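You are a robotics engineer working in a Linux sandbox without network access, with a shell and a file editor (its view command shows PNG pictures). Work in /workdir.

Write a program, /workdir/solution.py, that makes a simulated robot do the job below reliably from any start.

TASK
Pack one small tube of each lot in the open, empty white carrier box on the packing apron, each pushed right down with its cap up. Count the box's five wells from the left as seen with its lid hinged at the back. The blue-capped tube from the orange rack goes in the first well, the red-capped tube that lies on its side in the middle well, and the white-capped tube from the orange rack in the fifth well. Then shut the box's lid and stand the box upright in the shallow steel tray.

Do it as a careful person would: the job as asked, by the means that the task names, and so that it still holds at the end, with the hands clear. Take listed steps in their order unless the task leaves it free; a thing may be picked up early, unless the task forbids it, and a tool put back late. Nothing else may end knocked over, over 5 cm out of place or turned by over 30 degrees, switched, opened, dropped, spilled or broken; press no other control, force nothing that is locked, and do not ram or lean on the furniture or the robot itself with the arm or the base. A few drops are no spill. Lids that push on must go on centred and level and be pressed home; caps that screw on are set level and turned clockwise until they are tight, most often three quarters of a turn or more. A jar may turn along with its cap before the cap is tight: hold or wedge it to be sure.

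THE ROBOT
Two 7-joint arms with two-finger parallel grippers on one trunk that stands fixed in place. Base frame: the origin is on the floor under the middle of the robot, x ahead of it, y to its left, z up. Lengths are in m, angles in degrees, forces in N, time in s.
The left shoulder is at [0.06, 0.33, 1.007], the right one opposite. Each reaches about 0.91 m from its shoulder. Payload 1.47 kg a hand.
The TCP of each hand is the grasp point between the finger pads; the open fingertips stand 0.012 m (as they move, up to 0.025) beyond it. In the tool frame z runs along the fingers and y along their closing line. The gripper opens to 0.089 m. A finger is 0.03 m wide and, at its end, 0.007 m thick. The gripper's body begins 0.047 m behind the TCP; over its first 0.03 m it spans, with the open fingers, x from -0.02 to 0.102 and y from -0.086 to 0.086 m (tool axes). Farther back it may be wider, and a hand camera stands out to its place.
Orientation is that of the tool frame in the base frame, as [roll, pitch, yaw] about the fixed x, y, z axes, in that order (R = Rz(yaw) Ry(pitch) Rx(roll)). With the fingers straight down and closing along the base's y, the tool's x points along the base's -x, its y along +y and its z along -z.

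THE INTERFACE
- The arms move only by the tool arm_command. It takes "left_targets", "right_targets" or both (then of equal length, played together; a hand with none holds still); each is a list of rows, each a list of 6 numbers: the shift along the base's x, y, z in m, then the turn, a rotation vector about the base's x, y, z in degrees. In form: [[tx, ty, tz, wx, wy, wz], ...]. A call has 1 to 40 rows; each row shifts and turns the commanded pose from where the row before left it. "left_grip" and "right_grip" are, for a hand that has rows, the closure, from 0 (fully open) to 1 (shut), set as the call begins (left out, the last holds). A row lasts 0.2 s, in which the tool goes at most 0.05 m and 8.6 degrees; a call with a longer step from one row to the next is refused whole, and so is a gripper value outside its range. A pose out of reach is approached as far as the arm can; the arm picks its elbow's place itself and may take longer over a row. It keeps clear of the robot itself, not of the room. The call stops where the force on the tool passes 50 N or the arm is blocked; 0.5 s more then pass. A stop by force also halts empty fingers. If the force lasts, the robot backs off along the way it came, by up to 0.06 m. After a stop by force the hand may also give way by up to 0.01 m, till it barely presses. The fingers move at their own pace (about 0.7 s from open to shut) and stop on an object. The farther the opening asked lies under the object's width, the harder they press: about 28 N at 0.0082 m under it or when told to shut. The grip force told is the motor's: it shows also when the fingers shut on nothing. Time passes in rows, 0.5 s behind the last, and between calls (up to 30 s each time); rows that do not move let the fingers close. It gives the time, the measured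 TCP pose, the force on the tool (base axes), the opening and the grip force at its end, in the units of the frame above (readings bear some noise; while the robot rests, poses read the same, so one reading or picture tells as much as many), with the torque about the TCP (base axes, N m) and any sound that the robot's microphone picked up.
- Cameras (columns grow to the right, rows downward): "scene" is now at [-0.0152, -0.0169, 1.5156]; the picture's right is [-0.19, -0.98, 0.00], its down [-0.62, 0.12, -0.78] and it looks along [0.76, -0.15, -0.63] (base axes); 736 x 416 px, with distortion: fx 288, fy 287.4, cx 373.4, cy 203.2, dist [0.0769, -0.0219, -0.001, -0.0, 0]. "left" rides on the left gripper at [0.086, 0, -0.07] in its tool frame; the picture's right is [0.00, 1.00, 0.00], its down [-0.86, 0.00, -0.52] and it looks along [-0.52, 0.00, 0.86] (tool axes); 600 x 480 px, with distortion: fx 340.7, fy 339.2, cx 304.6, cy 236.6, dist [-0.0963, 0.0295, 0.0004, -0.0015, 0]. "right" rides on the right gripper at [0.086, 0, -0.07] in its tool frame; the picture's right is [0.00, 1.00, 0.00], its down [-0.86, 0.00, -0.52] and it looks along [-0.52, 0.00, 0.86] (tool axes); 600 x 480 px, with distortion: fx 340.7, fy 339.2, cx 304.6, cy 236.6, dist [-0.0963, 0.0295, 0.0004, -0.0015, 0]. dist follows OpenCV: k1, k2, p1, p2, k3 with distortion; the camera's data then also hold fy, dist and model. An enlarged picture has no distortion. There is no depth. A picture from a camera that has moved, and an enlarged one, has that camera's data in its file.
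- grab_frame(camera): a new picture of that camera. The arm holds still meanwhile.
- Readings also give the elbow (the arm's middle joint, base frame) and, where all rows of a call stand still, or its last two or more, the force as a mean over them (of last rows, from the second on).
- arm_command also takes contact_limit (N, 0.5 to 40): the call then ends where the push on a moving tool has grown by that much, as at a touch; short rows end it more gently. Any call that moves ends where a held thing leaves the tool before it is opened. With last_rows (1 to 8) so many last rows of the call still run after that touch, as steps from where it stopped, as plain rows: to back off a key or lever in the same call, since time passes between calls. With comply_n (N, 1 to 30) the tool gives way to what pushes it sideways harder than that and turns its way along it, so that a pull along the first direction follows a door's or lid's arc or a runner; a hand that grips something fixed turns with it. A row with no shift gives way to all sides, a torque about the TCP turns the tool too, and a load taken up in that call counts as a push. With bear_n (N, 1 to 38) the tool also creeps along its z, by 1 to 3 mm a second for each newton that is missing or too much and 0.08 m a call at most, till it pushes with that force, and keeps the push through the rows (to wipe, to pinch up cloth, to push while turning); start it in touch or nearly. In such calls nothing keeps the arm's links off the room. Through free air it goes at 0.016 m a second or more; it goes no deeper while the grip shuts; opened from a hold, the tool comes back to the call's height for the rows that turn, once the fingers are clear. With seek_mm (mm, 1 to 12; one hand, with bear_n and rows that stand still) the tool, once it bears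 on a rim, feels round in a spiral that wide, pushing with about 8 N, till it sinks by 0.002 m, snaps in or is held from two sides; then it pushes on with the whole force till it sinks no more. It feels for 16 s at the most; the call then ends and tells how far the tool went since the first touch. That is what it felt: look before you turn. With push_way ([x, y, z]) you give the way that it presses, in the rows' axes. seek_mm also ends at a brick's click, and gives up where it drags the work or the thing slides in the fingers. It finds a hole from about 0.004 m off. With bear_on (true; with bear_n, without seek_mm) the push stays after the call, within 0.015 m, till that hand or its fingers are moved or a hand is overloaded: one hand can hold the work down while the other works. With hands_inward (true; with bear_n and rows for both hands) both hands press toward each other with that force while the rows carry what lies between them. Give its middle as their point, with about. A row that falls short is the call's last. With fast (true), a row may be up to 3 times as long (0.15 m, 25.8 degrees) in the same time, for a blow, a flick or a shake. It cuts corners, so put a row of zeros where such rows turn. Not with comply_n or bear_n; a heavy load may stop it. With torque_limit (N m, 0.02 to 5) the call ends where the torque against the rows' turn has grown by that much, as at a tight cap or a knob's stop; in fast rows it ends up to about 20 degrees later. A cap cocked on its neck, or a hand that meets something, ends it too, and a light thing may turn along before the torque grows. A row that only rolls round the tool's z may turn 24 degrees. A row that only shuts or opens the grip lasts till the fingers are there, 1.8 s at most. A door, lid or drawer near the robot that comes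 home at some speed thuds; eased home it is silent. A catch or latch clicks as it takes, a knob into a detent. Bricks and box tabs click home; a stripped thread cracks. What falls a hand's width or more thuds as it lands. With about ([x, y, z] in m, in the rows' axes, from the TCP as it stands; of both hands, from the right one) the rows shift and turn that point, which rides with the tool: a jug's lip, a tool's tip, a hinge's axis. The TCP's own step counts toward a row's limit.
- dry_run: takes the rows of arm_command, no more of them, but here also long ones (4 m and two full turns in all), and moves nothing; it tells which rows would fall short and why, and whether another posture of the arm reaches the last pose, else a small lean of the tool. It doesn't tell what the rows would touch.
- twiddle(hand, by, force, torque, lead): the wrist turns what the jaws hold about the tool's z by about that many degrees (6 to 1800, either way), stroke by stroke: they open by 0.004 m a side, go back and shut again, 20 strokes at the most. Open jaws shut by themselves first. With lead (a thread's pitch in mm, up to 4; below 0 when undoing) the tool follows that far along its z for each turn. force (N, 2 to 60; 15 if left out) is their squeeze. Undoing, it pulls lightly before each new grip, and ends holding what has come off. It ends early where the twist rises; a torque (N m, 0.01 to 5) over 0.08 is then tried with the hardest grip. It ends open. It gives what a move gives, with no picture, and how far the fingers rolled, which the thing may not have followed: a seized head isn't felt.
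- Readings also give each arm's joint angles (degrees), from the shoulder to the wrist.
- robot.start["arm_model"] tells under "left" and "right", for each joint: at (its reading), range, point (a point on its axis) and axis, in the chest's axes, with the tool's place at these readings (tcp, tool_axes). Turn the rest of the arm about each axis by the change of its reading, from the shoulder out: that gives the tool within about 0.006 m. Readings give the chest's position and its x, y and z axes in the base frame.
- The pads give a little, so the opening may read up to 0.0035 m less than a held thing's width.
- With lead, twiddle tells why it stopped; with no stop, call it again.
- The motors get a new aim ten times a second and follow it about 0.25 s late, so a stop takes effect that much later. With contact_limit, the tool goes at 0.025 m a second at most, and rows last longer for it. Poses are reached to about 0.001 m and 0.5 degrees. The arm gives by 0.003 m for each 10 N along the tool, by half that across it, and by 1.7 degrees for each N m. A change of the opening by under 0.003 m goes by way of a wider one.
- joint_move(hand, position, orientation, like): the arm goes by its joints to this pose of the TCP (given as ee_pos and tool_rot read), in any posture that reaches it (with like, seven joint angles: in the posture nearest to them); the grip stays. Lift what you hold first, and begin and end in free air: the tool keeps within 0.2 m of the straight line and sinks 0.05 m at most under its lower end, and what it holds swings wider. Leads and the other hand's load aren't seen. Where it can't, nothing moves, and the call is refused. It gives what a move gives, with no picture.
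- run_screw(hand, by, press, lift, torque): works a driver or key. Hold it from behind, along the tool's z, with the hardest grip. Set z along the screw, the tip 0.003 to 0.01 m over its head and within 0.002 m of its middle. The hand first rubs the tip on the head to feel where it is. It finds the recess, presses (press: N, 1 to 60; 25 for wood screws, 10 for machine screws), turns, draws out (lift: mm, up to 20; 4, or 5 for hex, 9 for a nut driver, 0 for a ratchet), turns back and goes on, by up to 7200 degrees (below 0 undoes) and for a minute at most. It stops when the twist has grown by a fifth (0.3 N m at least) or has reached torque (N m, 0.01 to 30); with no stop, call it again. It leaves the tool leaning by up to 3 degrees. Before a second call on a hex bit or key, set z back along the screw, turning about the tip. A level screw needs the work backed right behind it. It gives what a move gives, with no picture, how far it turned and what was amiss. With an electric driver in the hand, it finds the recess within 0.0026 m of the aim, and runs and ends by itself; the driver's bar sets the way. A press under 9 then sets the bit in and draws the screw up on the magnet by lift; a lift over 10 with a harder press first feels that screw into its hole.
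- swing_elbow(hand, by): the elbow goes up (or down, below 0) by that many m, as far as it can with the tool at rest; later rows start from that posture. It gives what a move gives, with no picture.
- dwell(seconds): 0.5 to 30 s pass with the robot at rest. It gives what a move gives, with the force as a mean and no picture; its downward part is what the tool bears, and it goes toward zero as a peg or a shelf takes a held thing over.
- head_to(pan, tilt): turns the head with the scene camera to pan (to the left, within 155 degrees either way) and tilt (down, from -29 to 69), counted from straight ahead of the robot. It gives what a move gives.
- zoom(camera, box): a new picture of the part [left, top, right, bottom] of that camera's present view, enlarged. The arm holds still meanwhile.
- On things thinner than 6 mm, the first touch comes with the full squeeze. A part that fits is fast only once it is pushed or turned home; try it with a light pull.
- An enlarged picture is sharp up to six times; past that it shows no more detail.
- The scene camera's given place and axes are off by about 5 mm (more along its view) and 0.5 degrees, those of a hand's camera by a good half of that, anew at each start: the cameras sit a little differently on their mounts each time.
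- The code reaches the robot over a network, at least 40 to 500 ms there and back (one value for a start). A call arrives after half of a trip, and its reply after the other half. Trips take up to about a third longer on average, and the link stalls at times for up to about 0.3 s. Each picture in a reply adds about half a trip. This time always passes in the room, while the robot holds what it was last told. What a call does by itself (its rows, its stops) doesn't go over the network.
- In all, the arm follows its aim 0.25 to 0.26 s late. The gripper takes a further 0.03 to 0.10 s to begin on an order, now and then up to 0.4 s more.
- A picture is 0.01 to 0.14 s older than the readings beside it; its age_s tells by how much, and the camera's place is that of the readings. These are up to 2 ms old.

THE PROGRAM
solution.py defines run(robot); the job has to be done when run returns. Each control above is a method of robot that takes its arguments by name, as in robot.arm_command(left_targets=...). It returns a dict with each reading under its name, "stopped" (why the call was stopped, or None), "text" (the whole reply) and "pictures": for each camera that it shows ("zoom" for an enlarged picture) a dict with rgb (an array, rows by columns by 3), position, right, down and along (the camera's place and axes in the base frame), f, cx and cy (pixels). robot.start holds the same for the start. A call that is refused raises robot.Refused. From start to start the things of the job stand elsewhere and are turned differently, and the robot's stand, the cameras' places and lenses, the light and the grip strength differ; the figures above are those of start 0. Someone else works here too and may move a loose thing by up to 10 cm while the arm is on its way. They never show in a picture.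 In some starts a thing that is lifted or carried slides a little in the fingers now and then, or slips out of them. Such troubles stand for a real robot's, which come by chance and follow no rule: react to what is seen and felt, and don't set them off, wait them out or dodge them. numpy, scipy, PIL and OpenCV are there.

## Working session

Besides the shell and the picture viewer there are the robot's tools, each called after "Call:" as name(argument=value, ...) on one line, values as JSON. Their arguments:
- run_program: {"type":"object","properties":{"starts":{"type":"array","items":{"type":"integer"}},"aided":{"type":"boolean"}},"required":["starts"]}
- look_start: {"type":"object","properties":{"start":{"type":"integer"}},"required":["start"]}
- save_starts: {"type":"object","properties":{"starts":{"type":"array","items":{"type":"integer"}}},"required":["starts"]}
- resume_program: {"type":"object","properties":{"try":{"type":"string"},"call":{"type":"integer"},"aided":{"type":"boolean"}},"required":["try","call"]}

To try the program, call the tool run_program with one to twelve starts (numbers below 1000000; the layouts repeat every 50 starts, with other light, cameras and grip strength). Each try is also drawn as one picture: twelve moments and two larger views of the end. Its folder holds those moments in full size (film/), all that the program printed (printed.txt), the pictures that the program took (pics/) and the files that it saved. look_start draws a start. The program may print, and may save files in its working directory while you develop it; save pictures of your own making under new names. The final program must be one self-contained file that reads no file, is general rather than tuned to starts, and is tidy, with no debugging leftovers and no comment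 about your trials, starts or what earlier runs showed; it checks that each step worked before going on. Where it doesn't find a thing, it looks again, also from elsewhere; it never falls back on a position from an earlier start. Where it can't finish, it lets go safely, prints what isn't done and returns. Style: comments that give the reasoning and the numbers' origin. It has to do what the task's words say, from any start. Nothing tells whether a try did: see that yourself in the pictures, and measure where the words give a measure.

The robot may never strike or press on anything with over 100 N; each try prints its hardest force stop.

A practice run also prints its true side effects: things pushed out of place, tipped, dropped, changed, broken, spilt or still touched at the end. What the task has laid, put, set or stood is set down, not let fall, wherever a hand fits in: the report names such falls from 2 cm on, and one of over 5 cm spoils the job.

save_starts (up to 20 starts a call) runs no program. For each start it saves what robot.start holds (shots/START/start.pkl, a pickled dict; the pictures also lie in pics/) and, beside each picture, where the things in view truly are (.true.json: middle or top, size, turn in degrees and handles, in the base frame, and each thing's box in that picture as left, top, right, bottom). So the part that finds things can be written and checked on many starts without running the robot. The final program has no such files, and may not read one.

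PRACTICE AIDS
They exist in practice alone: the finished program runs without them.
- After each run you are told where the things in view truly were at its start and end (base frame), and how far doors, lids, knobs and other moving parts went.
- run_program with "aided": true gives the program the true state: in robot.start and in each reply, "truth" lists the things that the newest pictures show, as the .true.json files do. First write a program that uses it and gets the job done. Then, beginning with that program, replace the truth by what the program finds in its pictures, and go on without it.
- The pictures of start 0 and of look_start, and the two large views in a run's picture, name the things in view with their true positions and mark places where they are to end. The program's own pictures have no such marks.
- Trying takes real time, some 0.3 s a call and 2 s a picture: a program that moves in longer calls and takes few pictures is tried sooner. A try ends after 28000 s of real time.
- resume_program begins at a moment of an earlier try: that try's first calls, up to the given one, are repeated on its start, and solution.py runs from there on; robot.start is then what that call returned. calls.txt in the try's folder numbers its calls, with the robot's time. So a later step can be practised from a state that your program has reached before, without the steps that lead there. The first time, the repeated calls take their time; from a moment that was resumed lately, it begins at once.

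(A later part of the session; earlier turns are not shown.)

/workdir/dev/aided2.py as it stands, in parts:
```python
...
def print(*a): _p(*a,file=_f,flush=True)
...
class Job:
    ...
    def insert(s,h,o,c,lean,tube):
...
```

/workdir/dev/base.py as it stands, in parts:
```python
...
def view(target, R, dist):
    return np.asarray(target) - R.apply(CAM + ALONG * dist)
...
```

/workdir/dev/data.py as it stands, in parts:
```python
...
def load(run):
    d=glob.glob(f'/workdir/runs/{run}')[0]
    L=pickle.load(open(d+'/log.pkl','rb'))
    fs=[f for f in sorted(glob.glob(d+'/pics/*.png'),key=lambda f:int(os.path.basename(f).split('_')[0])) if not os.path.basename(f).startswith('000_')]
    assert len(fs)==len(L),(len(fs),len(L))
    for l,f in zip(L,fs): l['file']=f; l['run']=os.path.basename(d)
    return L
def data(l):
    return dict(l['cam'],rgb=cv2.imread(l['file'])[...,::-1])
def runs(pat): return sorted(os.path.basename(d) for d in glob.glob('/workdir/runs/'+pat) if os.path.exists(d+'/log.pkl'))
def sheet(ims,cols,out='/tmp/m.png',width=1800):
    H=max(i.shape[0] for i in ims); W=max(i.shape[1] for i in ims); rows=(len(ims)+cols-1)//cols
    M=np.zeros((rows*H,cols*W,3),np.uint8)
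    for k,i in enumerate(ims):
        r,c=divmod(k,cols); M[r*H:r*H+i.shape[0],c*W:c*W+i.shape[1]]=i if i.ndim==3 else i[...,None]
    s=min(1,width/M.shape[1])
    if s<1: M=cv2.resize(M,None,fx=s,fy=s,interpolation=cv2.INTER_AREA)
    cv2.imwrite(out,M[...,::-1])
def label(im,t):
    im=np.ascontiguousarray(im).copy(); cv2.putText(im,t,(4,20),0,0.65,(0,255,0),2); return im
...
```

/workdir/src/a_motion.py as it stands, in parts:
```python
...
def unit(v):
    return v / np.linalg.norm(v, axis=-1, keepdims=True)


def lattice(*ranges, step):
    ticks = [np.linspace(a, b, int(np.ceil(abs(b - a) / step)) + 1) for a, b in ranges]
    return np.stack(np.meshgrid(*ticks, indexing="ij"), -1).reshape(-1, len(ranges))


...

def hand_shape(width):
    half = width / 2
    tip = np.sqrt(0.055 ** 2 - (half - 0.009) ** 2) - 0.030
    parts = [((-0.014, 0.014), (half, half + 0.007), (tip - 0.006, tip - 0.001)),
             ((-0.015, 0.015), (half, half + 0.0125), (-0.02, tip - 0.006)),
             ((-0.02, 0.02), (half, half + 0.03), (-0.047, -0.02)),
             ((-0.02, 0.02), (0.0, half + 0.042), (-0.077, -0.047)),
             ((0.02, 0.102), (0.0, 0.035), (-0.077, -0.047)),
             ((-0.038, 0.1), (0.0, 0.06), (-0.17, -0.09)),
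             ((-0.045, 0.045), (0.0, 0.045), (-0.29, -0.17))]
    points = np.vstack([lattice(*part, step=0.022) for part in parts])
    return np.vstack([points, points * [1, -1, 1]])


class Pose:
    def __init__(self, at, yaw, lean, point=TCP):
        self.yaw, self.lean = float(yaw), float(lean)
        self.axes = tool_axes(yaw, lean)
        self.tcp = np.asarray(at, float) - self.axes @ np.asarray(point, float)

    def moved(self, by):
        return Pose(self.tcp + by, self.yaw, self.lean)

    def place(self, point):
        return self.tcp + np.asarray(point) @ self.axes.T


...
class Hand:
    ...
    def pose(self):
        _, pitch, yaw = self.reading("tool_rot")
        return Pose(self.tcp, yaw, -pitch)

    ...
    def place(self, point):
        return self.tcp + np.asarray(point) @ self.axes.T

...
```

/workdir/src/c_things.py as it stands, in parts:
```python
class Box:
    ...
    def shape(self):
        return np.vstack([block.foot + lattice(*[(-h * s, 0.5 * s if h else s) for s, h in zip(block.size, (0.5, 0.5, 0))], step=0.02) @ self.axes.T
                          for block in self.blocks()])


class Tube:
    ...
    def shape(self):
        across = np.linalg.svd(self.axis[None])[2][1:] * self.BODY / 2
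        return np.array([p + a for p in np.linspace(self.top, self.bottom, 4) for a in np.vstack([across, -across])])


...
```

```bash
cd /workdir; python3 dev/data.py '01[23]_*' 'survey' 4 0 12; cp /tmp/m.png /tmp/m1.png; python3 dev/data.py '013_*' 'cal_left|cal_right' 5 0 20; cp /tmp/m.png /tmp/m2.png; python3 -c "
import sys; sys.path.insert(0,'dev')
from data import *
L=load('013_start1'); print(L[0]['cam']); 
for k,v in L[0]['T'].items(): print(v)
print([l['tag'] for l in L])"
```

```text
38
113
{'position': array([0.5868, 0.111 , 1.1993]), 'right': array([-6.e-04, -1.e+00, -6.e-04]), 'down': array([-9.828e-01,  7.000e-04, -1.850e-01]), 'along': array([ 1.850e-01,  4.000e-04, -9.828e-01]), 'f': 340.7, 'cx': 304.6, 'cy': 236.6, 'fy': 339.2, 'dist': array([-0.0963,  0.0295,  0.0004, -0.0015,  0.    ]), 'model': 'radial', 'age_s': 0.108}
{'name': 'small tube', 'centre': [0.757, -0.186, 0.846], 'size': [0.013, 0.013, 0.047], 'yaw': -90.0, 'tilt': 0, 'foot_top_z': [0.823, 0.87]}
{'name': 'first well of the carrier box in dial pocket 4', 'top': [0.645, 0.098, 0.822], 'size': [0.012, 0.012], 'yaw': -1.0}
{'name': 'racked small tube', 'centre': [0.757, -0.108, 0.846], 'size': [0.013, 0.013, 0.047], 'yaw': -90.0, 'tilt': 0, 'foot_top_z': [0.823, 0.87]}
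{'name': 'last well of the carrier box in dial pocket 4', 'top': [0.705, 0.096, 0.822], 'size': [0.012, 0.012], 'yaw': -1.0}
{'name': 'red-capped old-lot tube', 'centre': [0.653, 0.003, 0.826], 'size': [0.013, 0.013, 0.047], 'yaw': 0.0, 'tilt': 88, 'foot_top_z': [0.817, 0.834]}
{'name': 'middle well of the carrier box in dial pocket 4', 'top': [0.675, 0.097, 0.822], 'size': [0.012, 0.012], 'yaw': -1.0}
{'name': 'box lid', 'centre': [0.675, 0.114, 0.883], 'handles': [[0.675, 0.12, 0.89]], 'moves': 'turns', 'axis': [-1.0, 0.02, 0.0], 'pivot': [0.675, 0.108, 0.871], 'now': 120.0, 'shut_open': [0.0, 115.0]}
{'name': 'carrier box', 'centre': [0.675, 0.097, 0.845], 'size': [0.08, 0.022, 0.051], 'yaw': -1.0, 'tilt': 0, 'foot_top_z': [0.82, 0.871]}
{'name': 'steel tray', 'centre': [0.577, -0.357, 0.828], 'size': [0.13, 0.09, 0.016], 'yaw': -107.0, 'tilt': 0, 'foot_top_z': [0.82, 0.836]}
{'name': 'tube rack', 'centre': [0.77, -0.16, 0.831], 'size': [0.136, 0.058, 0.022], 'yaw': -90.0, 'tilt': 0, 'foot_top_z': [0.82, 0.842]}
{'name': 'check scale tare button', 'centre': [0.859, -0.37, 0.839], 'handles': [[0.859, -0.37, 0.841]], 'moves': 'slides', 'axis': [0.0, 0.0, -1.0], 'now': -0.0, 'shut_open': [0.0, 0.002]}
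{'name': 'print button', 'centre': [0.763, -0.565, 0.9], 'handles': [[0.763, -0.565, 0.904]], 'moves': 'slides', 'axis': [0.0, 0.0, -1.0], 'now': -0.0, 'shut_open': [0.0, 0.004]}
{'name': 'check button', 'centre': [0.795, 0.399, 0.895], 'handles': [[0.795, 0.399, 0.9]], 'moves': 'slides', 'axis': [0.0, 0.0, -1.0], 'now': -0.0, 'shut_open': [0.0, 0.004]}
{'name': 'printer lid', 'centre': [0.841, -0.535, 0.902], 'handles': [[0.79, -0.535, 0.905]], 'moves': 'turns', 'axis': [0.0, 1.0, 0.0], 'pivot': [0.885, -0.535, 0.896], 'now': -0.0, 'shut_open': [0.0, 105.0]}
{'name': 'label printer', 'centre': [0.801, -0.535, 0.857], 'size': [0.1, 0.168, 0.075], 'yaw': -90.0, 'tilt': 0, 'foot_top_z': [0.82, 0.895]}
{'name': 'check scale', 'centre': [0.917, -0.325, 0.829], 'size': [0.14, 0.155, 0.018], 'yaw': -90.0, 'tilt': 0, 'foot_top_z': [0.82, 0.838]}
['survey', 'survey', 'cal_left', 'cal_left', 'cal_left', 'cal_left', 'cal_left', 'box_hover', 'box_pregrip', 'carry', 'carry', 'box_left', 'cal_right', 'cal_right', 'cal_right', 'cal_right', 'cal_right', 'rack', 'cap_hover', 'cap_pregrip', 'held_own', 'carry', 'carry', 'held_gate', 'held_gate_own', 'held_hover_own', 'held_hover', 'inserted', 'held_hover', 'inserted', 'seated', 'lying', 'lying_hover', 'lying_pregrip', 'held_own', 'carry', 'carry', 'held_gate', 'held_gate_own', 'held_hover_own', 'held_hover', 'inserted', 'held_hover', 'inserted', 'held_hover', 'inserted', 'seated', 'rack', 'cap_hover', 'cap_pregrip', 'held_own', 'carry', 'carry', 'held_gate', 'held_gate_own', 'held_hover_own', 'held_hover', 'inserted', 'seated', 'hold_hover', 'hold', 'shut_hold', 'tray', 'shut_side', 'shut', 'shut_hover', 'carry', 'carry', 'final']
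```

View /tmp/m1.png

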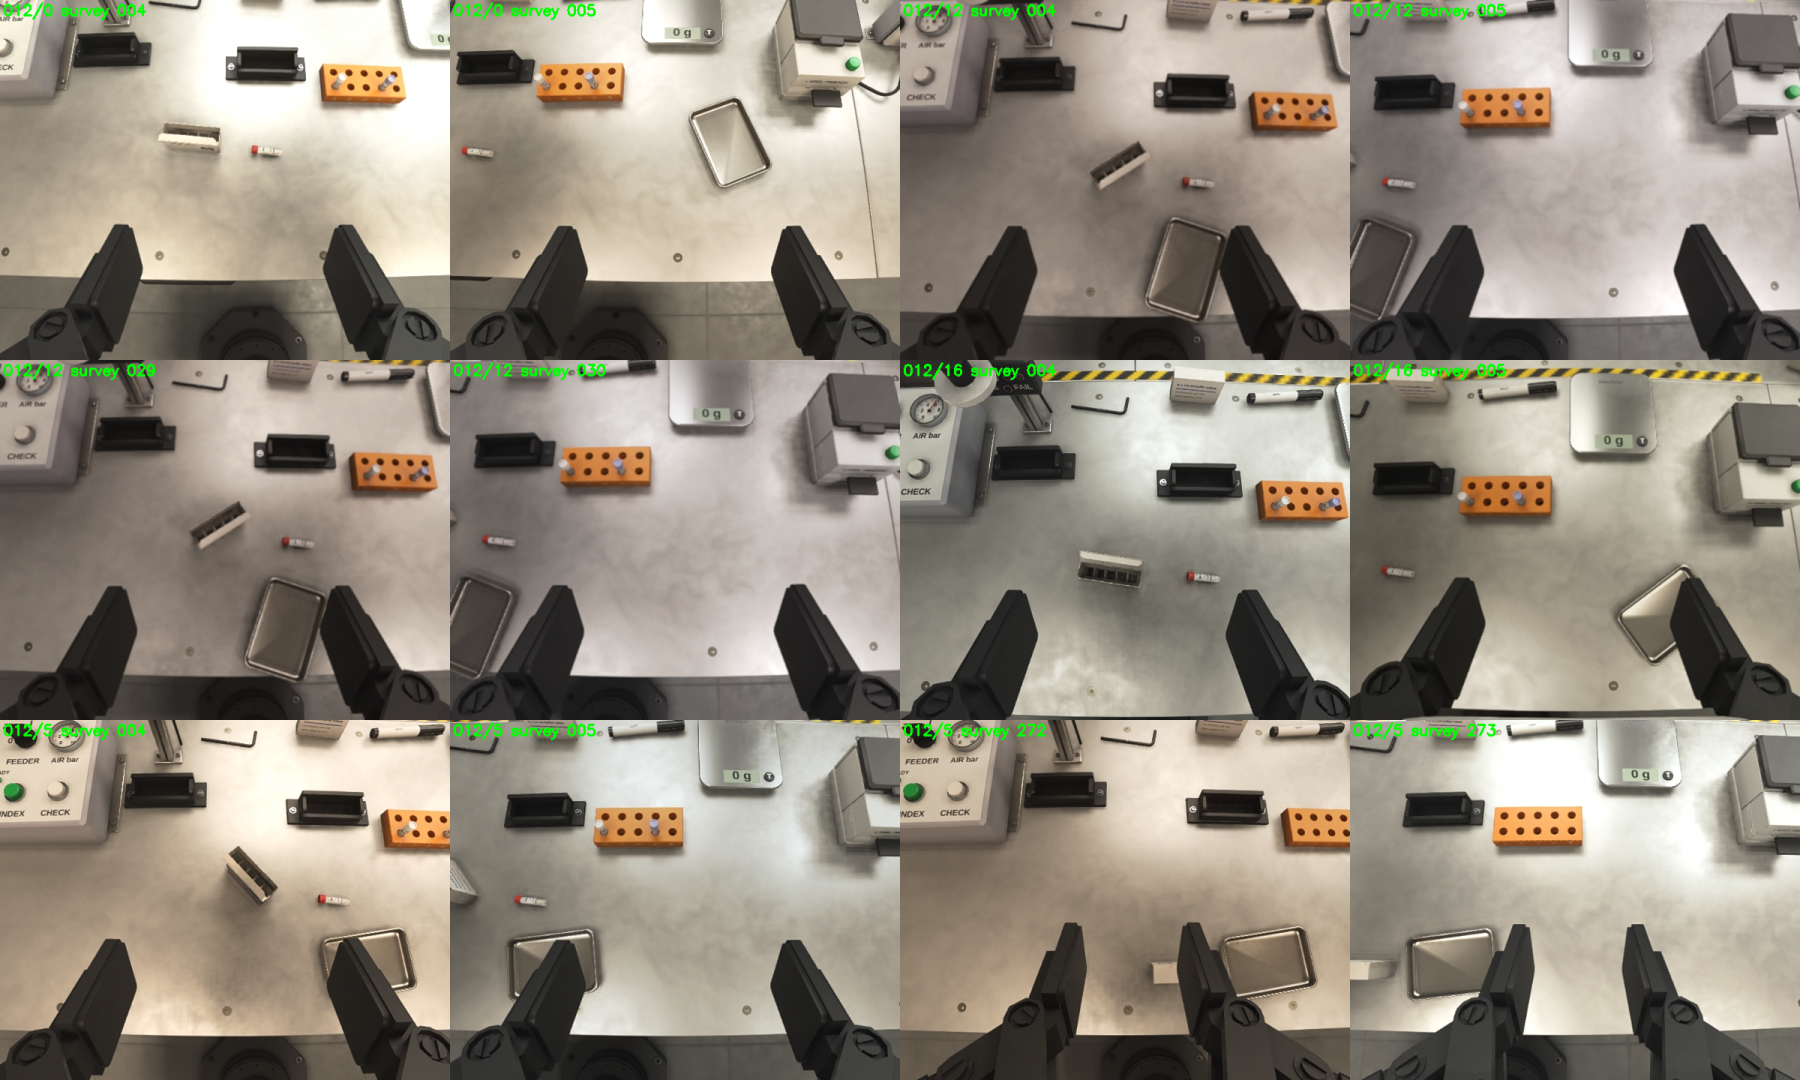

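View /tmp/m2.png

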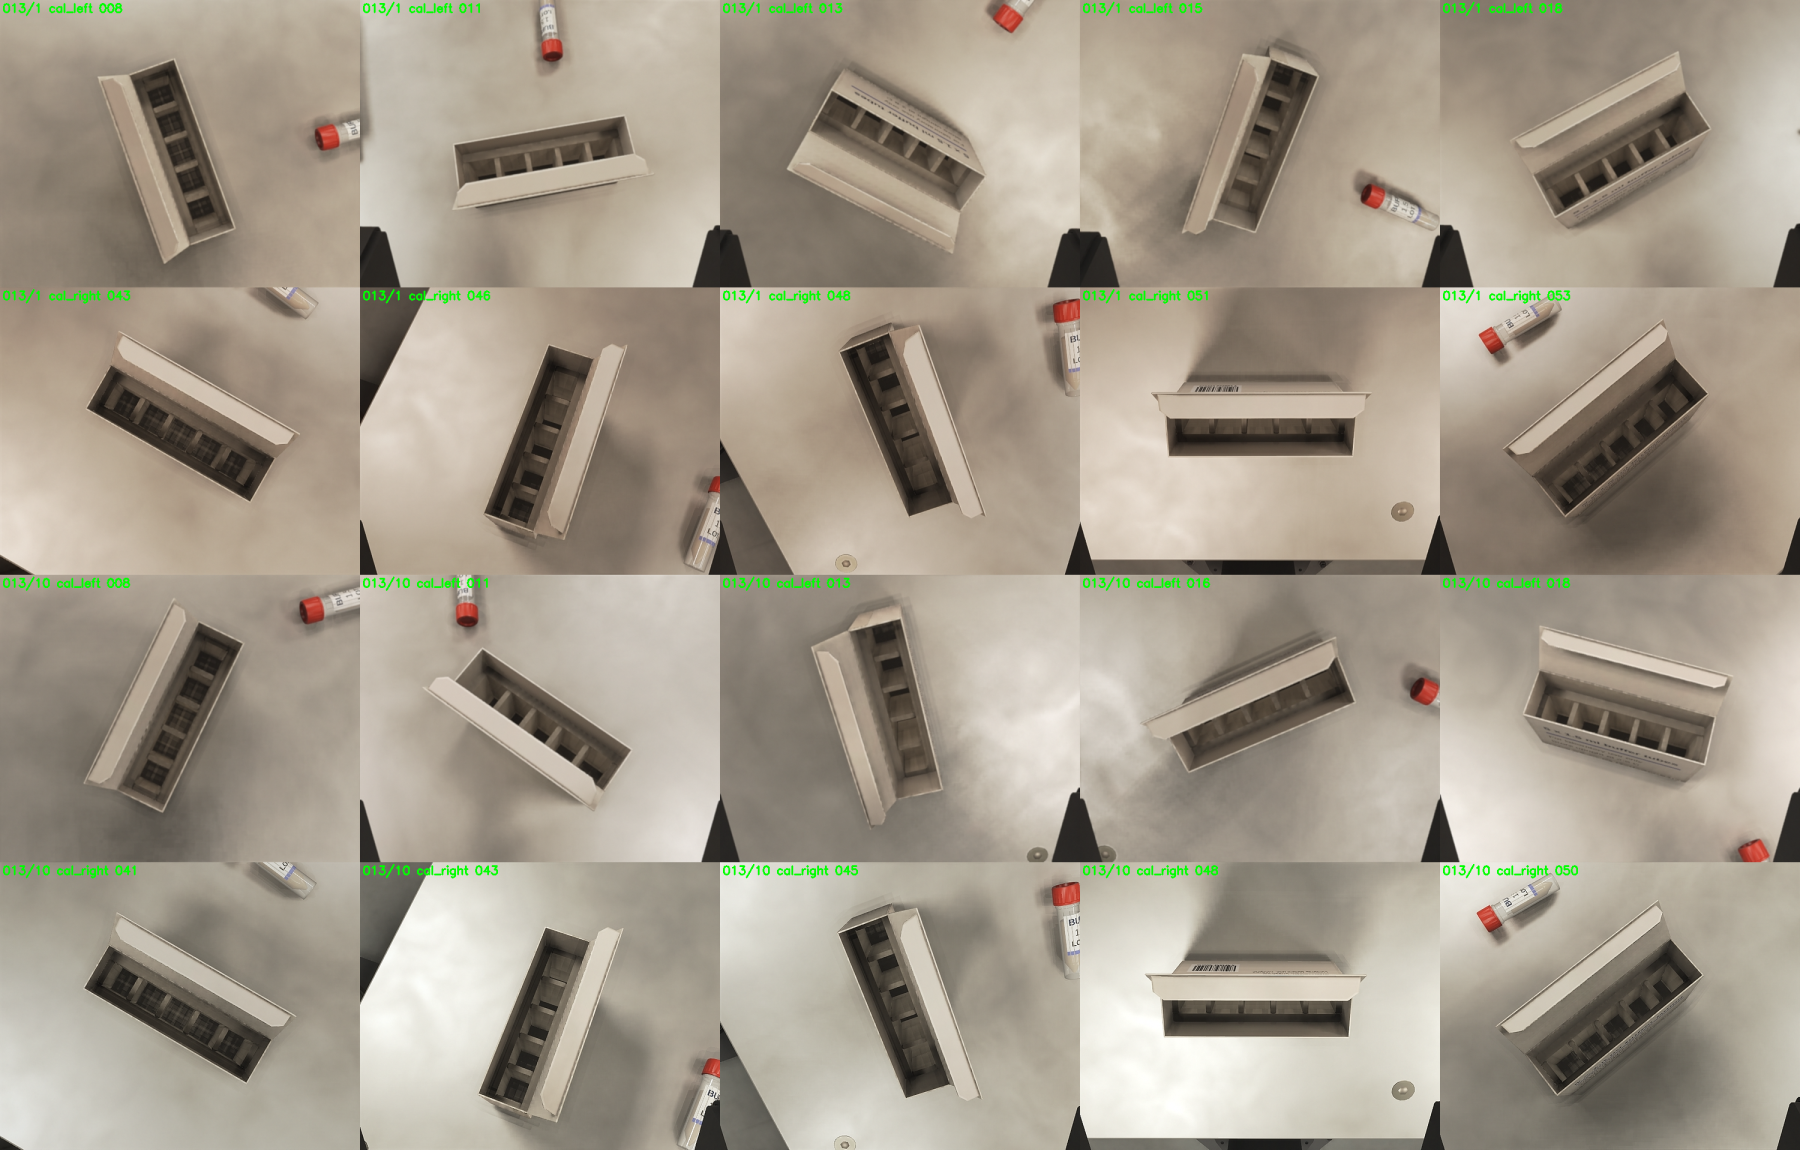

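```bash
cd /workdir; python3 dev/data.py '013_start[26]' 'held_own|held_gate|held_gate_own|held_hover_own|held_hover' 5 0 20; cp /tmp/m.png /tmp/m1.png; python3 dev/data.py '013_start[26]' 'rack|cap_hover|lying|lying_hover|seated|shut_hold|tray|shut|shut_side|final' 5 0 20; cp /tmp/m.png /tmp/m2.png
```

```text
32
28
```

View /tmp/m1.png

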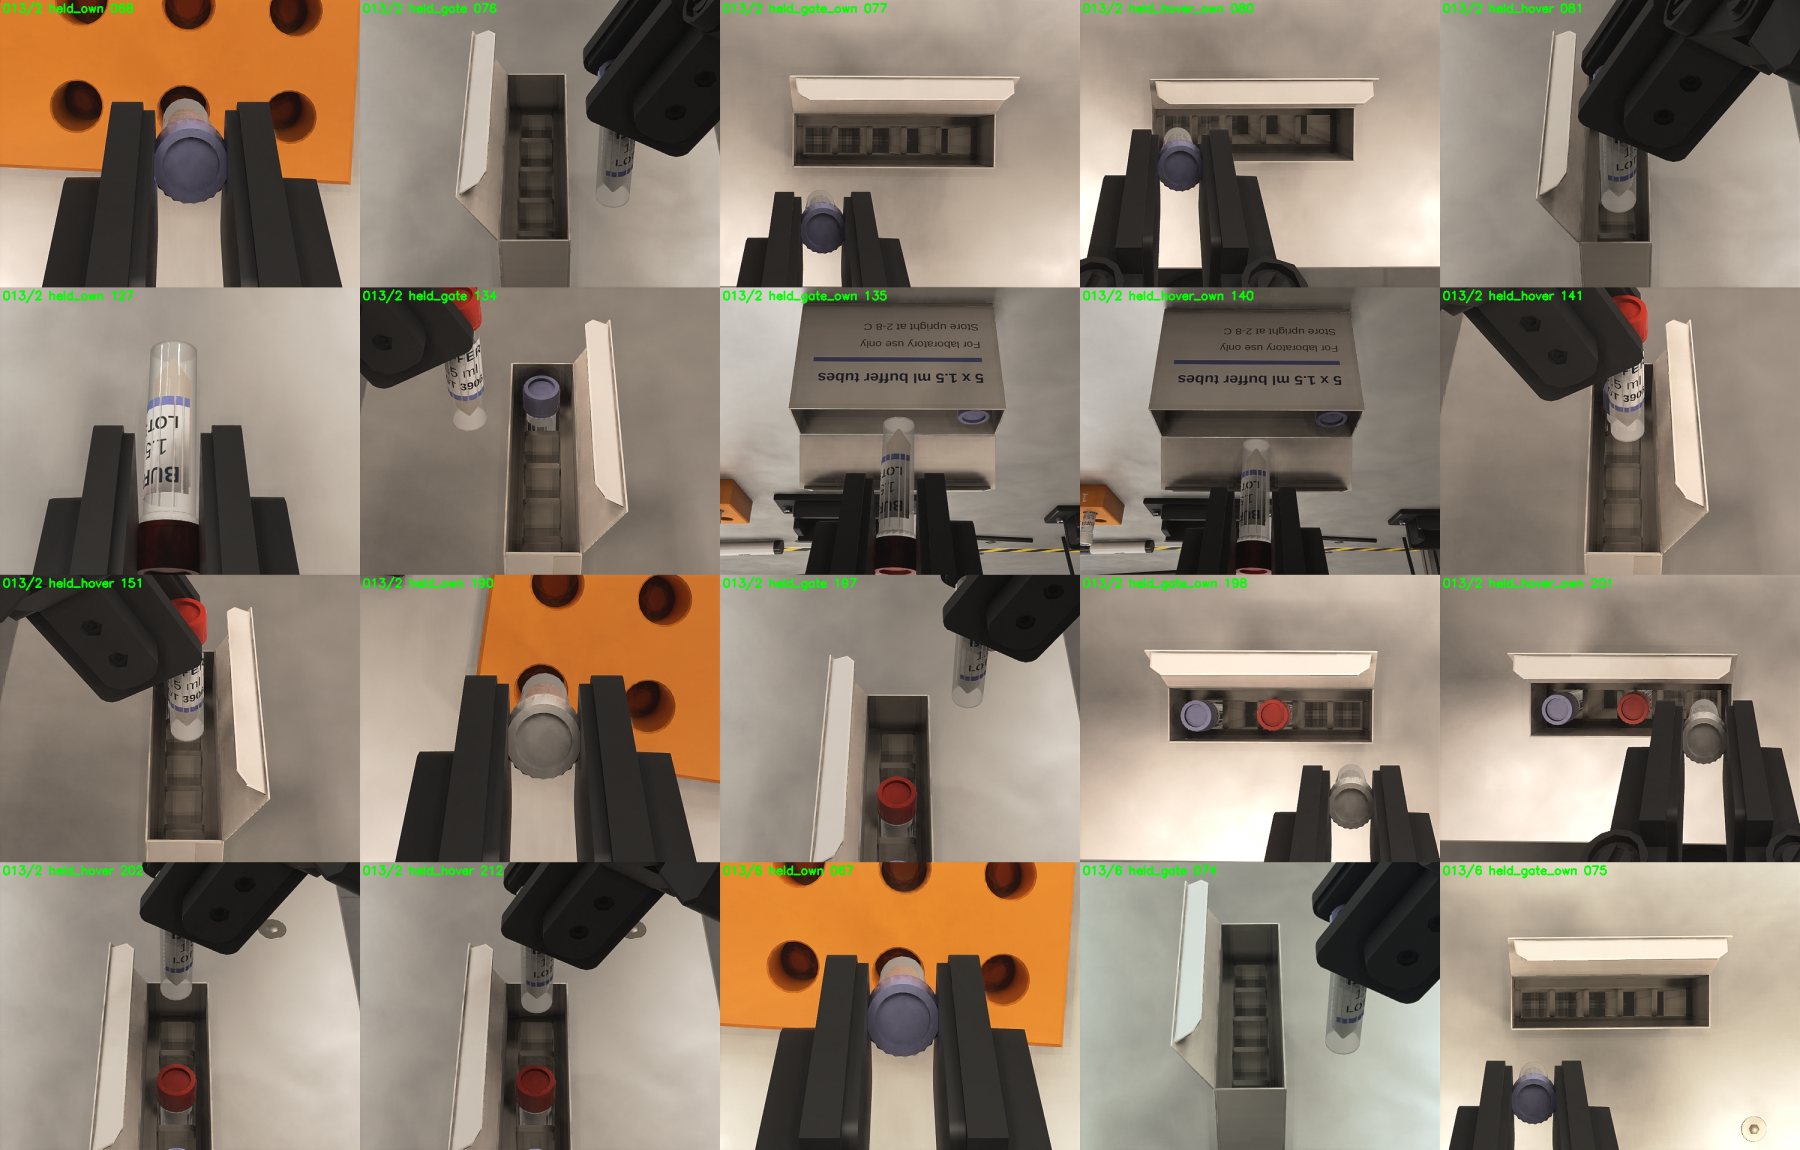

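View /tmp/m2.png

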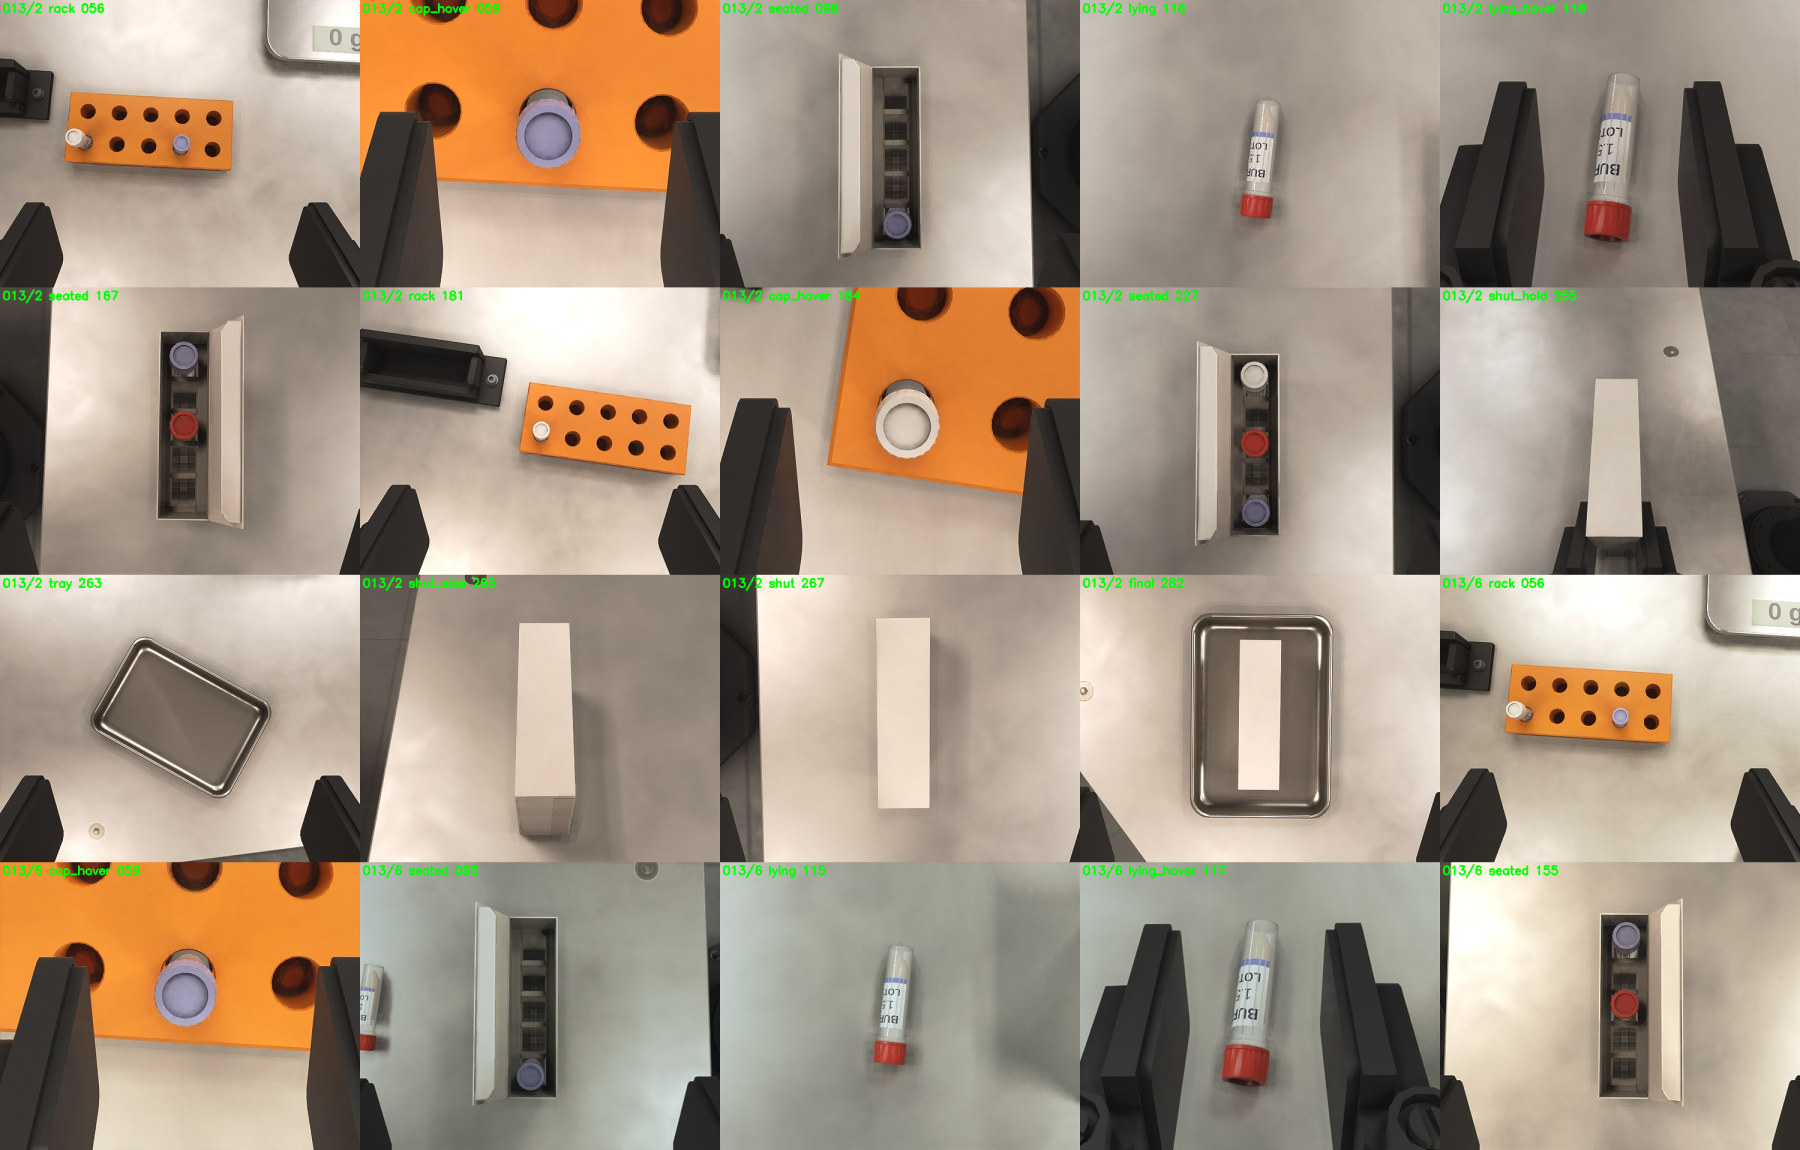

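```bash
mkdir -p /workdir/p && cd /workdir && cat > src/b_picture.py <<'EOF'


class Picture:
    def __init__(self, data, hand, hands):
        self.hand = hand
        self.rgb = np.asarray(data["rgb"], np.float32)
        self.light = np.log(self.rgb.mean(-1) + 12)
        self.given_at = np.array(data["position"], float)
        self.given_axes = Rotation.from_matrix(np.array([data["right"], data["down"], data["along"]], float).T).as_matrix()
        self.f = np.array([data["f"], data.get("fy", data["f"])])
        self.centre = np.array([data["cx"], data["cy"]])
        self.dist = np.array(data.get("dist", np.zeros(5)), float)
        self.clear = np.ones(self.light.shape, np.float32)
        for other in hands:
            for part in hand_parts(other.opening):
                self.hide(other.place(part), 0.002)

    def frame(self, mount=None):
        mount = self.hand.mount if mount is None else mount
        return self.given_at + self.given_axes @ mount[:3], self.given_axes @ cv2.Rodrigues(mount[3:])[0]

    @property
    def eye(self):
        return self.frame()[0]

    def scale(self, points):
        return self.f[0] / ((points - self.given_at) @ self.given_axes[:, 2])

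    def project(self, points, mount=None):
        at, axes = self.frame(mount)
        p = (points - at) @ axes
        x, y = (np.clip(p[..., k] / np.maximum(p[..., 2], 1e-3), -1.6, 1.6) for k in (0, 1))
        if self.dist.any():
            k1, k2, p1, p2, k3 = self.dist
            r = x * x + y * y
            radial = 1 + r * (k1 + r * (k2 + r * k3))
            x, y = x * radial + 2 * p1 * x * y + p2 * (r + 2 * x * x), y * radial + p1 * (r + 2 * y * y) + 2 * p2 * x * y
        return x * self.f[0] + self.centre[0] + 1j * (y * self.f[1] + self.centre[1])

    def hide(self, points, margin):
        scale = self.scale(points)
        if (scale > 0).all() and scale.max() < self.f[0] / 0.025:
            pixels = self.project(points)
            hull = cv2.convexHull(np.column_stack([pixels.real, pixels.imag]).astype(np.int32))
            cv2.fillConvexPoly(self.clear, hull, 0)
            cv2.polylines(self.clear, [hull], True, 0, int(2 * margin * scale.mean()) + 1)

    def normals(self, points, tangents):
        pixels = self.project(points)
        along = self.project(points + 0.001 * tangents) - pixels
        return pixels, 1j * along / (np.abs(along) + 1e-9)


def sample(image, pixels):
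    rows = pixels.reshape(-1, pixels.shape[-1]).astype(np.complex64)
    parts = [cv2.remap(image, np.ascontiguousarray(part.real), np.ascontiguousarray(part.imag), cv2.INTER_LINEAR)
             for part in np.array_split(rows, len(rows) // 30000 + 1)]
    return np.concatenate(parts).reshape(pixels.shape + image.shape[2:])


def blurred(image, sigma):
    return cv2.GaussianBlur(image, (0, 0), float(sigma))


def steps(image, sigma):
    down, right = np.gradient(blurred(image, sigma))
    return (right + 1j * down).astype(np.complex64) * np.float32(2.5 * sigma)


def planes(field):
    return np.dstack([field.real, field.imag]).astype(np.float32)


def line(a, b, sign=0, step=0.006):
    a, b = np.array(a, float), np.array(b, float)
    n = max(2, round(np.linalg.norm(b - a) / step))
    points = a + (np.arange(n)[:, None] + 0.5) / n * (b - a)
    return np.column_stack([points, np.tile(np.r_[unit(b - a), sign], (n, 1))])


def placed(edges, poses):
    poses = np.asarray(poses, float)[..., None, :]
    turn = np.exp(1j * np.radians(poses[..., 3]))
    point, tangent = ((edges[:, k] + 1j * edges[:, k + 1]) * turn for k in (0, 3))
    flat = np.zeros(point.shape)
    return (np.stack([point.real, point.imag, edges[:, 2] + flat], -1) + poses[..., :3],
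            np.stack([tangent.real, tangent.imag, edges[:, 5] + flat], -1))


def agreement(picture, edges, poses, play, faint=0.08):
    scale = np.median(picture.scale(poses[:, :3]))
    spread, fine = max(0.8, 0.7 * play * scale), max(0.8, 0.0004 * scale)
    wide, sharp = steps(picture.light, spread), steps(picture.light, fine)
    signed = planes(wide / np.hypot(np.abs(wide), 2 * faint) * picture.clear)
    unsigned = blurred(planes(sharp ** 2 / (np.abs(sharp) ** 2 + faint ** 2) * picture.clear), spread)
    fields = np.dstack([signed, np.tanh(unsigned * np.hypot(1, 0.7 * spread / fine))]).astype(np.float32)
    scores = []
    for part in np.array_split(poses, len(poses) // 4000 + 1):
        pixels, normals = picture.normals(*placed(edges, part))
        found = sample(fields, pixels).view(np.complex64)
        scores.append(np.where(edges[:, 6] == 0, (found[..., 1] / normals ** 2).real,
                               (found[..., 0] / normals).real * edges[:, 6]).mean(-1))
    return np.concatenate(scores)
EOF
python3 - <<'EOF'
import re
s=open('/workdir/src/a_motion.py').read()
old=s[s.index('def hand_shape(width):'):s.index('class Pose:')]
new='''def hand_parts(width):
    half = width / 2
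    tip = np.sqrt(0.055 ** 2 - (half - 0.009) ** 2) - 0.030
    parts = [((-0.014, 0.014), (half, half + 0.007), (tip - 0.006, tip - 0.001)),
             ((-0.015, 0.015), (half, half + 0.0125), (-0.02, tip - 0.006)),
             ((-0.02, 0.02), (half, half + 0.03), (-0.047, -0.02)),
             ((-0.02, 0.02), (0.0, half + 0.042), (-0.077, -0.047)),
             ((0.02, 0.102), (0.0, 0.035), (-0.077, -0.047)),
             ((-0.038, 0.1), (0.0, 0.06), (-0.17, -0.09)),
             ((-0.045, 0.045), (0.0, 0.045), (-0.29, -0.17))]
    return [lattice(*part, step=0.022) * [1, side, 1] for part in parts for side in (1, -1)]


def hand_shape(width):
    return np.vstack(hand_parts(width))


'''
open('/workdir/src/a_motion.py','w').write(s.replace(old,new))
EOF
cat > dev/lab.py <<'EOF'
import sys,time; sys.path.insert(0,'/workdir/dev')
from data import *
import os
for _f in sorted(glob.glob('/workdir/src/[a-d]_*.py')): exec(compile(open(_f).read(),_f,'exec'))
np.set_printoptions(precision=2,suppress=True,linewidth=200)
class FL:
    reply=None
MOUNTS=pickle.load(open('/workdir/p/mounts.pkl','rb')) if os.path.exists('/workdir/p/mounts.pkl') else {}
def hands(l,cal=True):
    k=FL(); k.reply=l['rep']; H={n:Hand(k,n) for n in('left','right')}
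    if cal:
        for n in H: H[n].mount=MOUNTS.get((l['run'],n),np.zeros(6)).copy()
    return H
def pic(l,cal=True):
    H=hands(l,cal); return Picture(data(l),H[l['hand']],H.values())
def tpose(l,name):
    t=l['T'][name]; return np.r_[t['centre'][:2],0.82,t['yaw']]
NAMES={'blue':'small tube','red':'red-capped old-lot tube','white':'racked small tube'}
def show(p,*sets,mask=True):
    im=p.rgb.astype(np.uint8).copy()
    if mask: im[p.clear==0]=(im[p.clear==0]*0.7+[0,0,70]).astype(np.uint8)
    for pts,col in zip(sets,[(0,255,0),(255,0,255),(0,255,255),(255,255,0)]):
        for z in (p.project(pts) if pts.dtype.kind!='c' else pts).ravel():
            if abs(z)<5000: cv2.circle(im,(int(z.real*16),int(z.imag*16)),20,col,-1,cv2.LINE_AA,4)
    return im
def pick(pat,tag):
    import re
    return [l for r in runs(pat) for l in load(r) if re.fullmatch(tag,l['tag'])]
EOF
cat > /tmp/t.py <<'EOF'
exec(open('/workdir/dev/lab.py').read())
ims=[]
for l in pick('013_start2','survey|held_gate|held_hover|held_gate_own|box_hover|held_own|lying_hover')[:12]:
    p=pic(l); ims.append(label(show(p),l['tag']))
sheet(ims,4)
EOF
python3 /tmp/t.py
```

```text
(no output)
```

View /tmp/m.png

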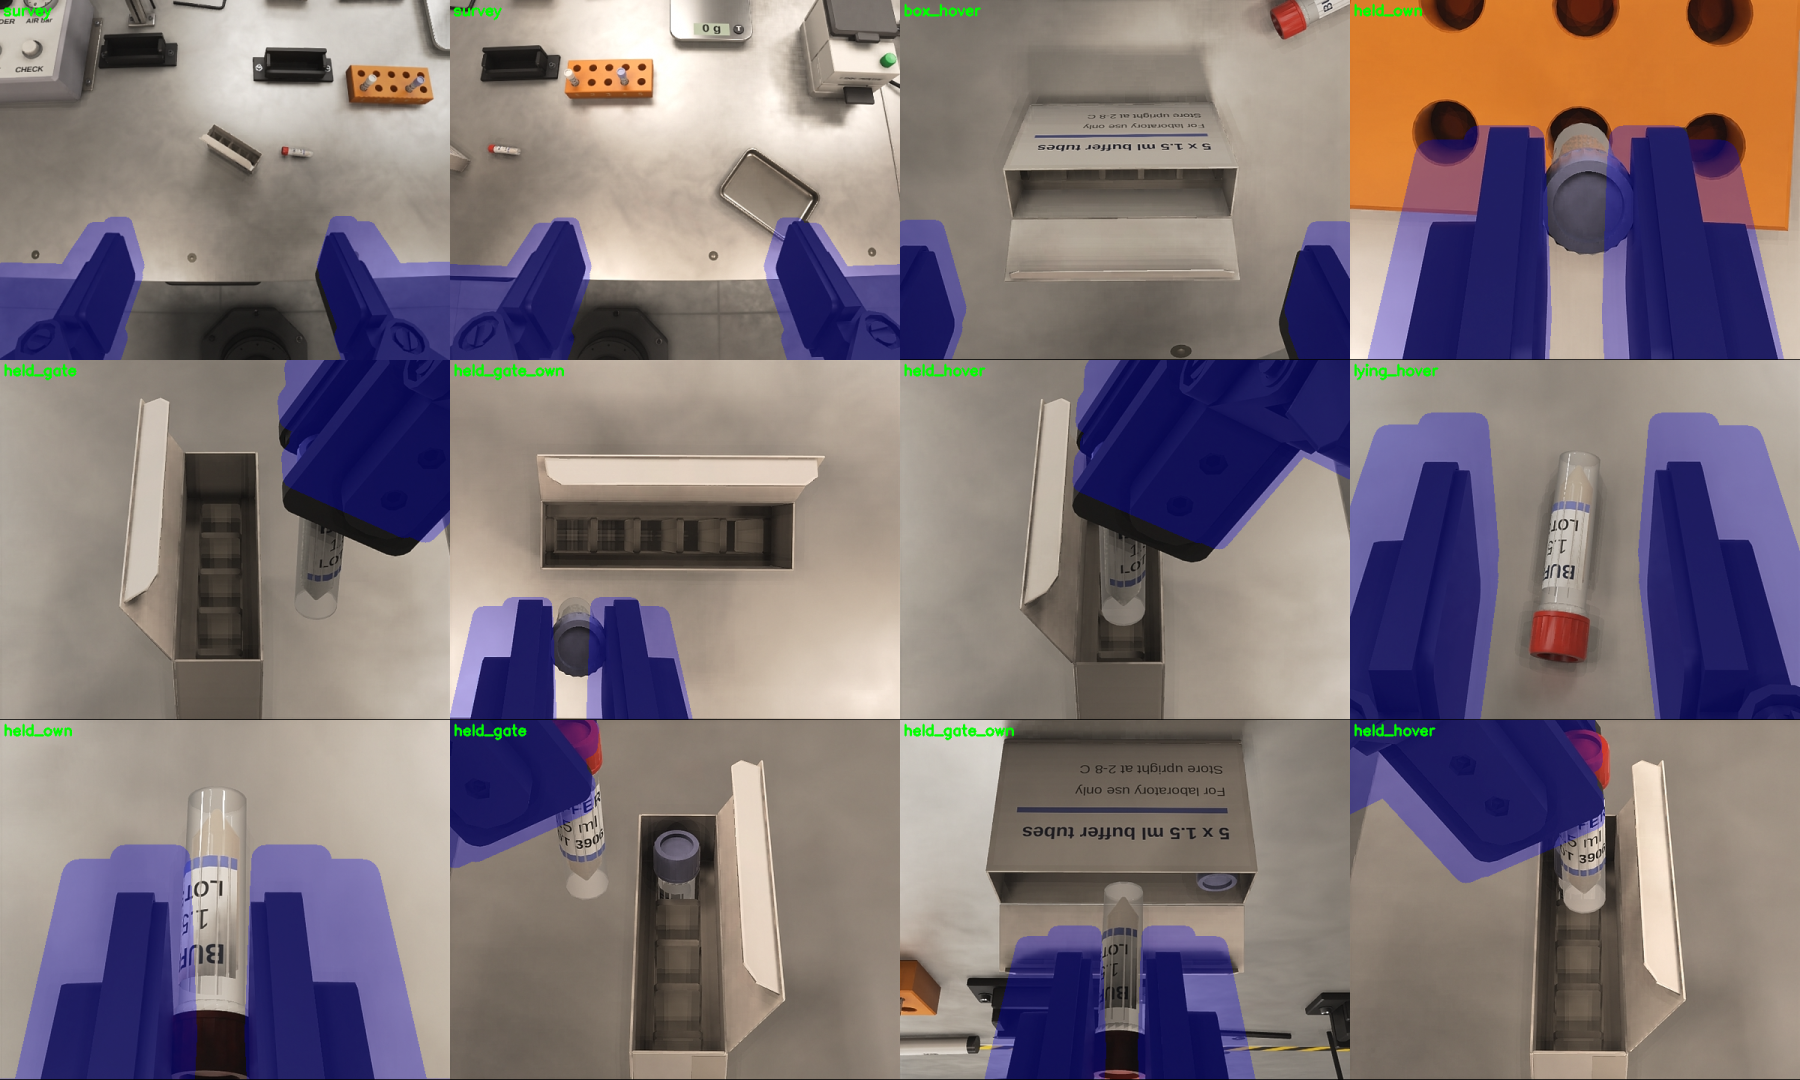

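```bash
cd /workdir && cat >> src/b_picture.py <<'EOF'


def matches(picture, edges, reach, faint=0.05):
    points, tangents, signs = edges[:, :3], edges[:, 3:6], edges[:, 6:7]
    pixels, normals = picture.normals(points, tangents)
    scale = picture.scale(points)
    field = planes(steps(picture.light, max(0.8, 0.00025 * np.median(scale))))
    ticks = np.linspace(-1, 1, 41)
    ladder = pixels[:, None] + (normals * np.maximum(reach * scale, 1.5))[:, None] * ticks
    across = np.mean([sample(field, ladder + (1j * normals * scale * side)[:, None]).view(np.complex64)[..., 0]
                      for side in (-0.0006, 0, 0.0006)], axis=0) / normals[:, None]
    rise = np.where(signs == 0, np.abs(across.real), signs * across.real)
    before, here, after = rise[:, :-2], rise[:, 1:-1], rise[:, 2:]
    peaks = (here > before) & (here >= after) & (here > faint) & (here > 1.5 * np.abs(across.imag[:, 1:-1]))
    best = np.arange(len(edges)), (peaks * here * (1.2 - ticks[1:-1] ** 2)).argmax(1)
    between = 0.5 * (before[best] - after[best]) / np.minimum(before[best] - 2 * here[best] + after[best], -1e-9)
    found = ladder[:, 1:-1][best] + (ladder[:, 1] - ladder[:, 0]) * np.clip(between, -1, 1)
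    seen = peaks[best] & (sample(picture.clear, found[None])[0] > 0.99)
    return seen, found, normals * scale


def fit(outline, guess, slack, pictures, reaches, mount=None):
    guess = np.array(guess, float)
    change = np.zeros(len(guess))

    def misses(change, picture, found, normals):
        values = guess + change * slack
        pixels = picture.project(outline(values, picture)[:, :3], mount and mount(values))
        return ((pixels - found) / normals).real

    for reach in reaches:
        values = guess + change * slack
        pairs = [(picture, *matches(picture, outline(values, picture), reach)) for picture in pictures]
        soft = max(0.0002, 0.2 * reach)

        def residuals(change):
            errors = np.concatenate([misses(change, picture, *pair)[seen] for picture, seen, *pair in pairs]) / soft
            return np.r_[np.sign(errors) * np.sqrt(np.log1p(errors ** 2)), change]

        change = least_squares(residuals, change, diff_step=None, max_nfev=30).x
    return guess + change * slack, [np.where(seen, misses(change, picture, *pair), np.nan) for picture, seen, *pair in pairs]
EOF
cat > /tmp/t.py <<'EOF'
exec(open('/workdir/dev/lab.py').read())
def rim(a=0.0395,b=0.0105,z=0.051):
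    return np.vstack([line((a,-b,z),(-a,-b,z),-1,0.003),line((-a,-b,z),(-a,b,z),-1,0.0015),line((a,b,z),(a,-b,z),-1,0.0015)])
def world(edges,pose):
    P,T=placed(edges,pose); return np.column_stack([P,T,edges[:,6]])
ims=[]
L=pick('013_start1','cal_left')+pick('013_start10','cal_right')
for l in L:
    p=pic(l); pose=tpose(l,'carrier box'); E=rim()
    c=pose+np.c_[lattice((-0.006,0.006),(-0.006,0.006),step=0.001),np.zeros((169,2))]
    t=time.time(); s=agreement(p,E,c,0.001); s2=agreement(p,E*[1,1,1,1,1,1,-1],c,0.001); g=c[s.argmax()]
    v,m=fit(lambda v,p:world(E,v),g,np.array([0.01,0.01,0.01,5]),[p],(0.002,0.001,0.0006))
    print(l['tag'],s.max(),s2.max(),1000*(v-pose)[:3],v[3]-pose[3],np.mean(np.abs(m[0])<0.0003),1000*np.nanstd(m[0]),time.time()-t)
    ims.append(show(p,world(E,v)[:,:3]))
sheet(ims,4)
EOF
python3 /tmp/t.py
```

```text
cal_left 0.7676141538132517 0.4907969250986713 [-4.93  2.17 -0.21] 0.22898045411531998 0.7222222222222222 0.02468424618331331 0.23519515991210938
cal_left 0.668463108406277 0.04689073094534323 [0.55 5.27 0.04] 0.3109622883324432 0.6851851851851852 0.021252230343567182 0.23592495918273926
cal_left 0.713110051487466 0.4582526676552464 [-1.11  4.57  0.22] 0.3822597719870364 0.7037037037037037 0.051119946329953966 0.2143857479095459
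cal_left 0.6931501764184093 0.37161266991546665 [-4.21 -0.06  0.03] 0.10781700052918264 0.7037037037037037 0.031085958719630335 0.23062777519226074
cal_left 0.7119589359438395 0.24450178180547205 [-2.92 -0.99  0.03] 0.19521726424263552 0.7037037037037037 0.025484661183788695 0.22910737991333008
cal_right 0.9310233835102059 0.3268542487129062 [-3.22 -0.56  3.04] -0.19800495011045882 1.0 0.0185099119517458 0.2281627655029297
cal_right 0.9114543306482945 0.48343976434439234 [-0.24 -4.1   2.1 ] -0.3169209573243279 1.0 0.03787196030007365 0.21591758728027344
cal_right 0.7921382766088023 0.4402509971457839 [-2.18 -0.64  4.25] -0.16231271469993658 1.0 0.03548692822676393 0.1916513442993164
cal_right 0.7910418300659461 0.26058174209628615 [-1.37  1.32  3.71] -0.15741783448788738 0.9259259259259259 0.056549930849880525 0.21730256080627441
cal_right 0.9134190546772738 0.4217873749195347 [-1.81  3.16  2.71] -0.19822662580511974 1.0 0.018410113127450944 0.19298458099365234
```

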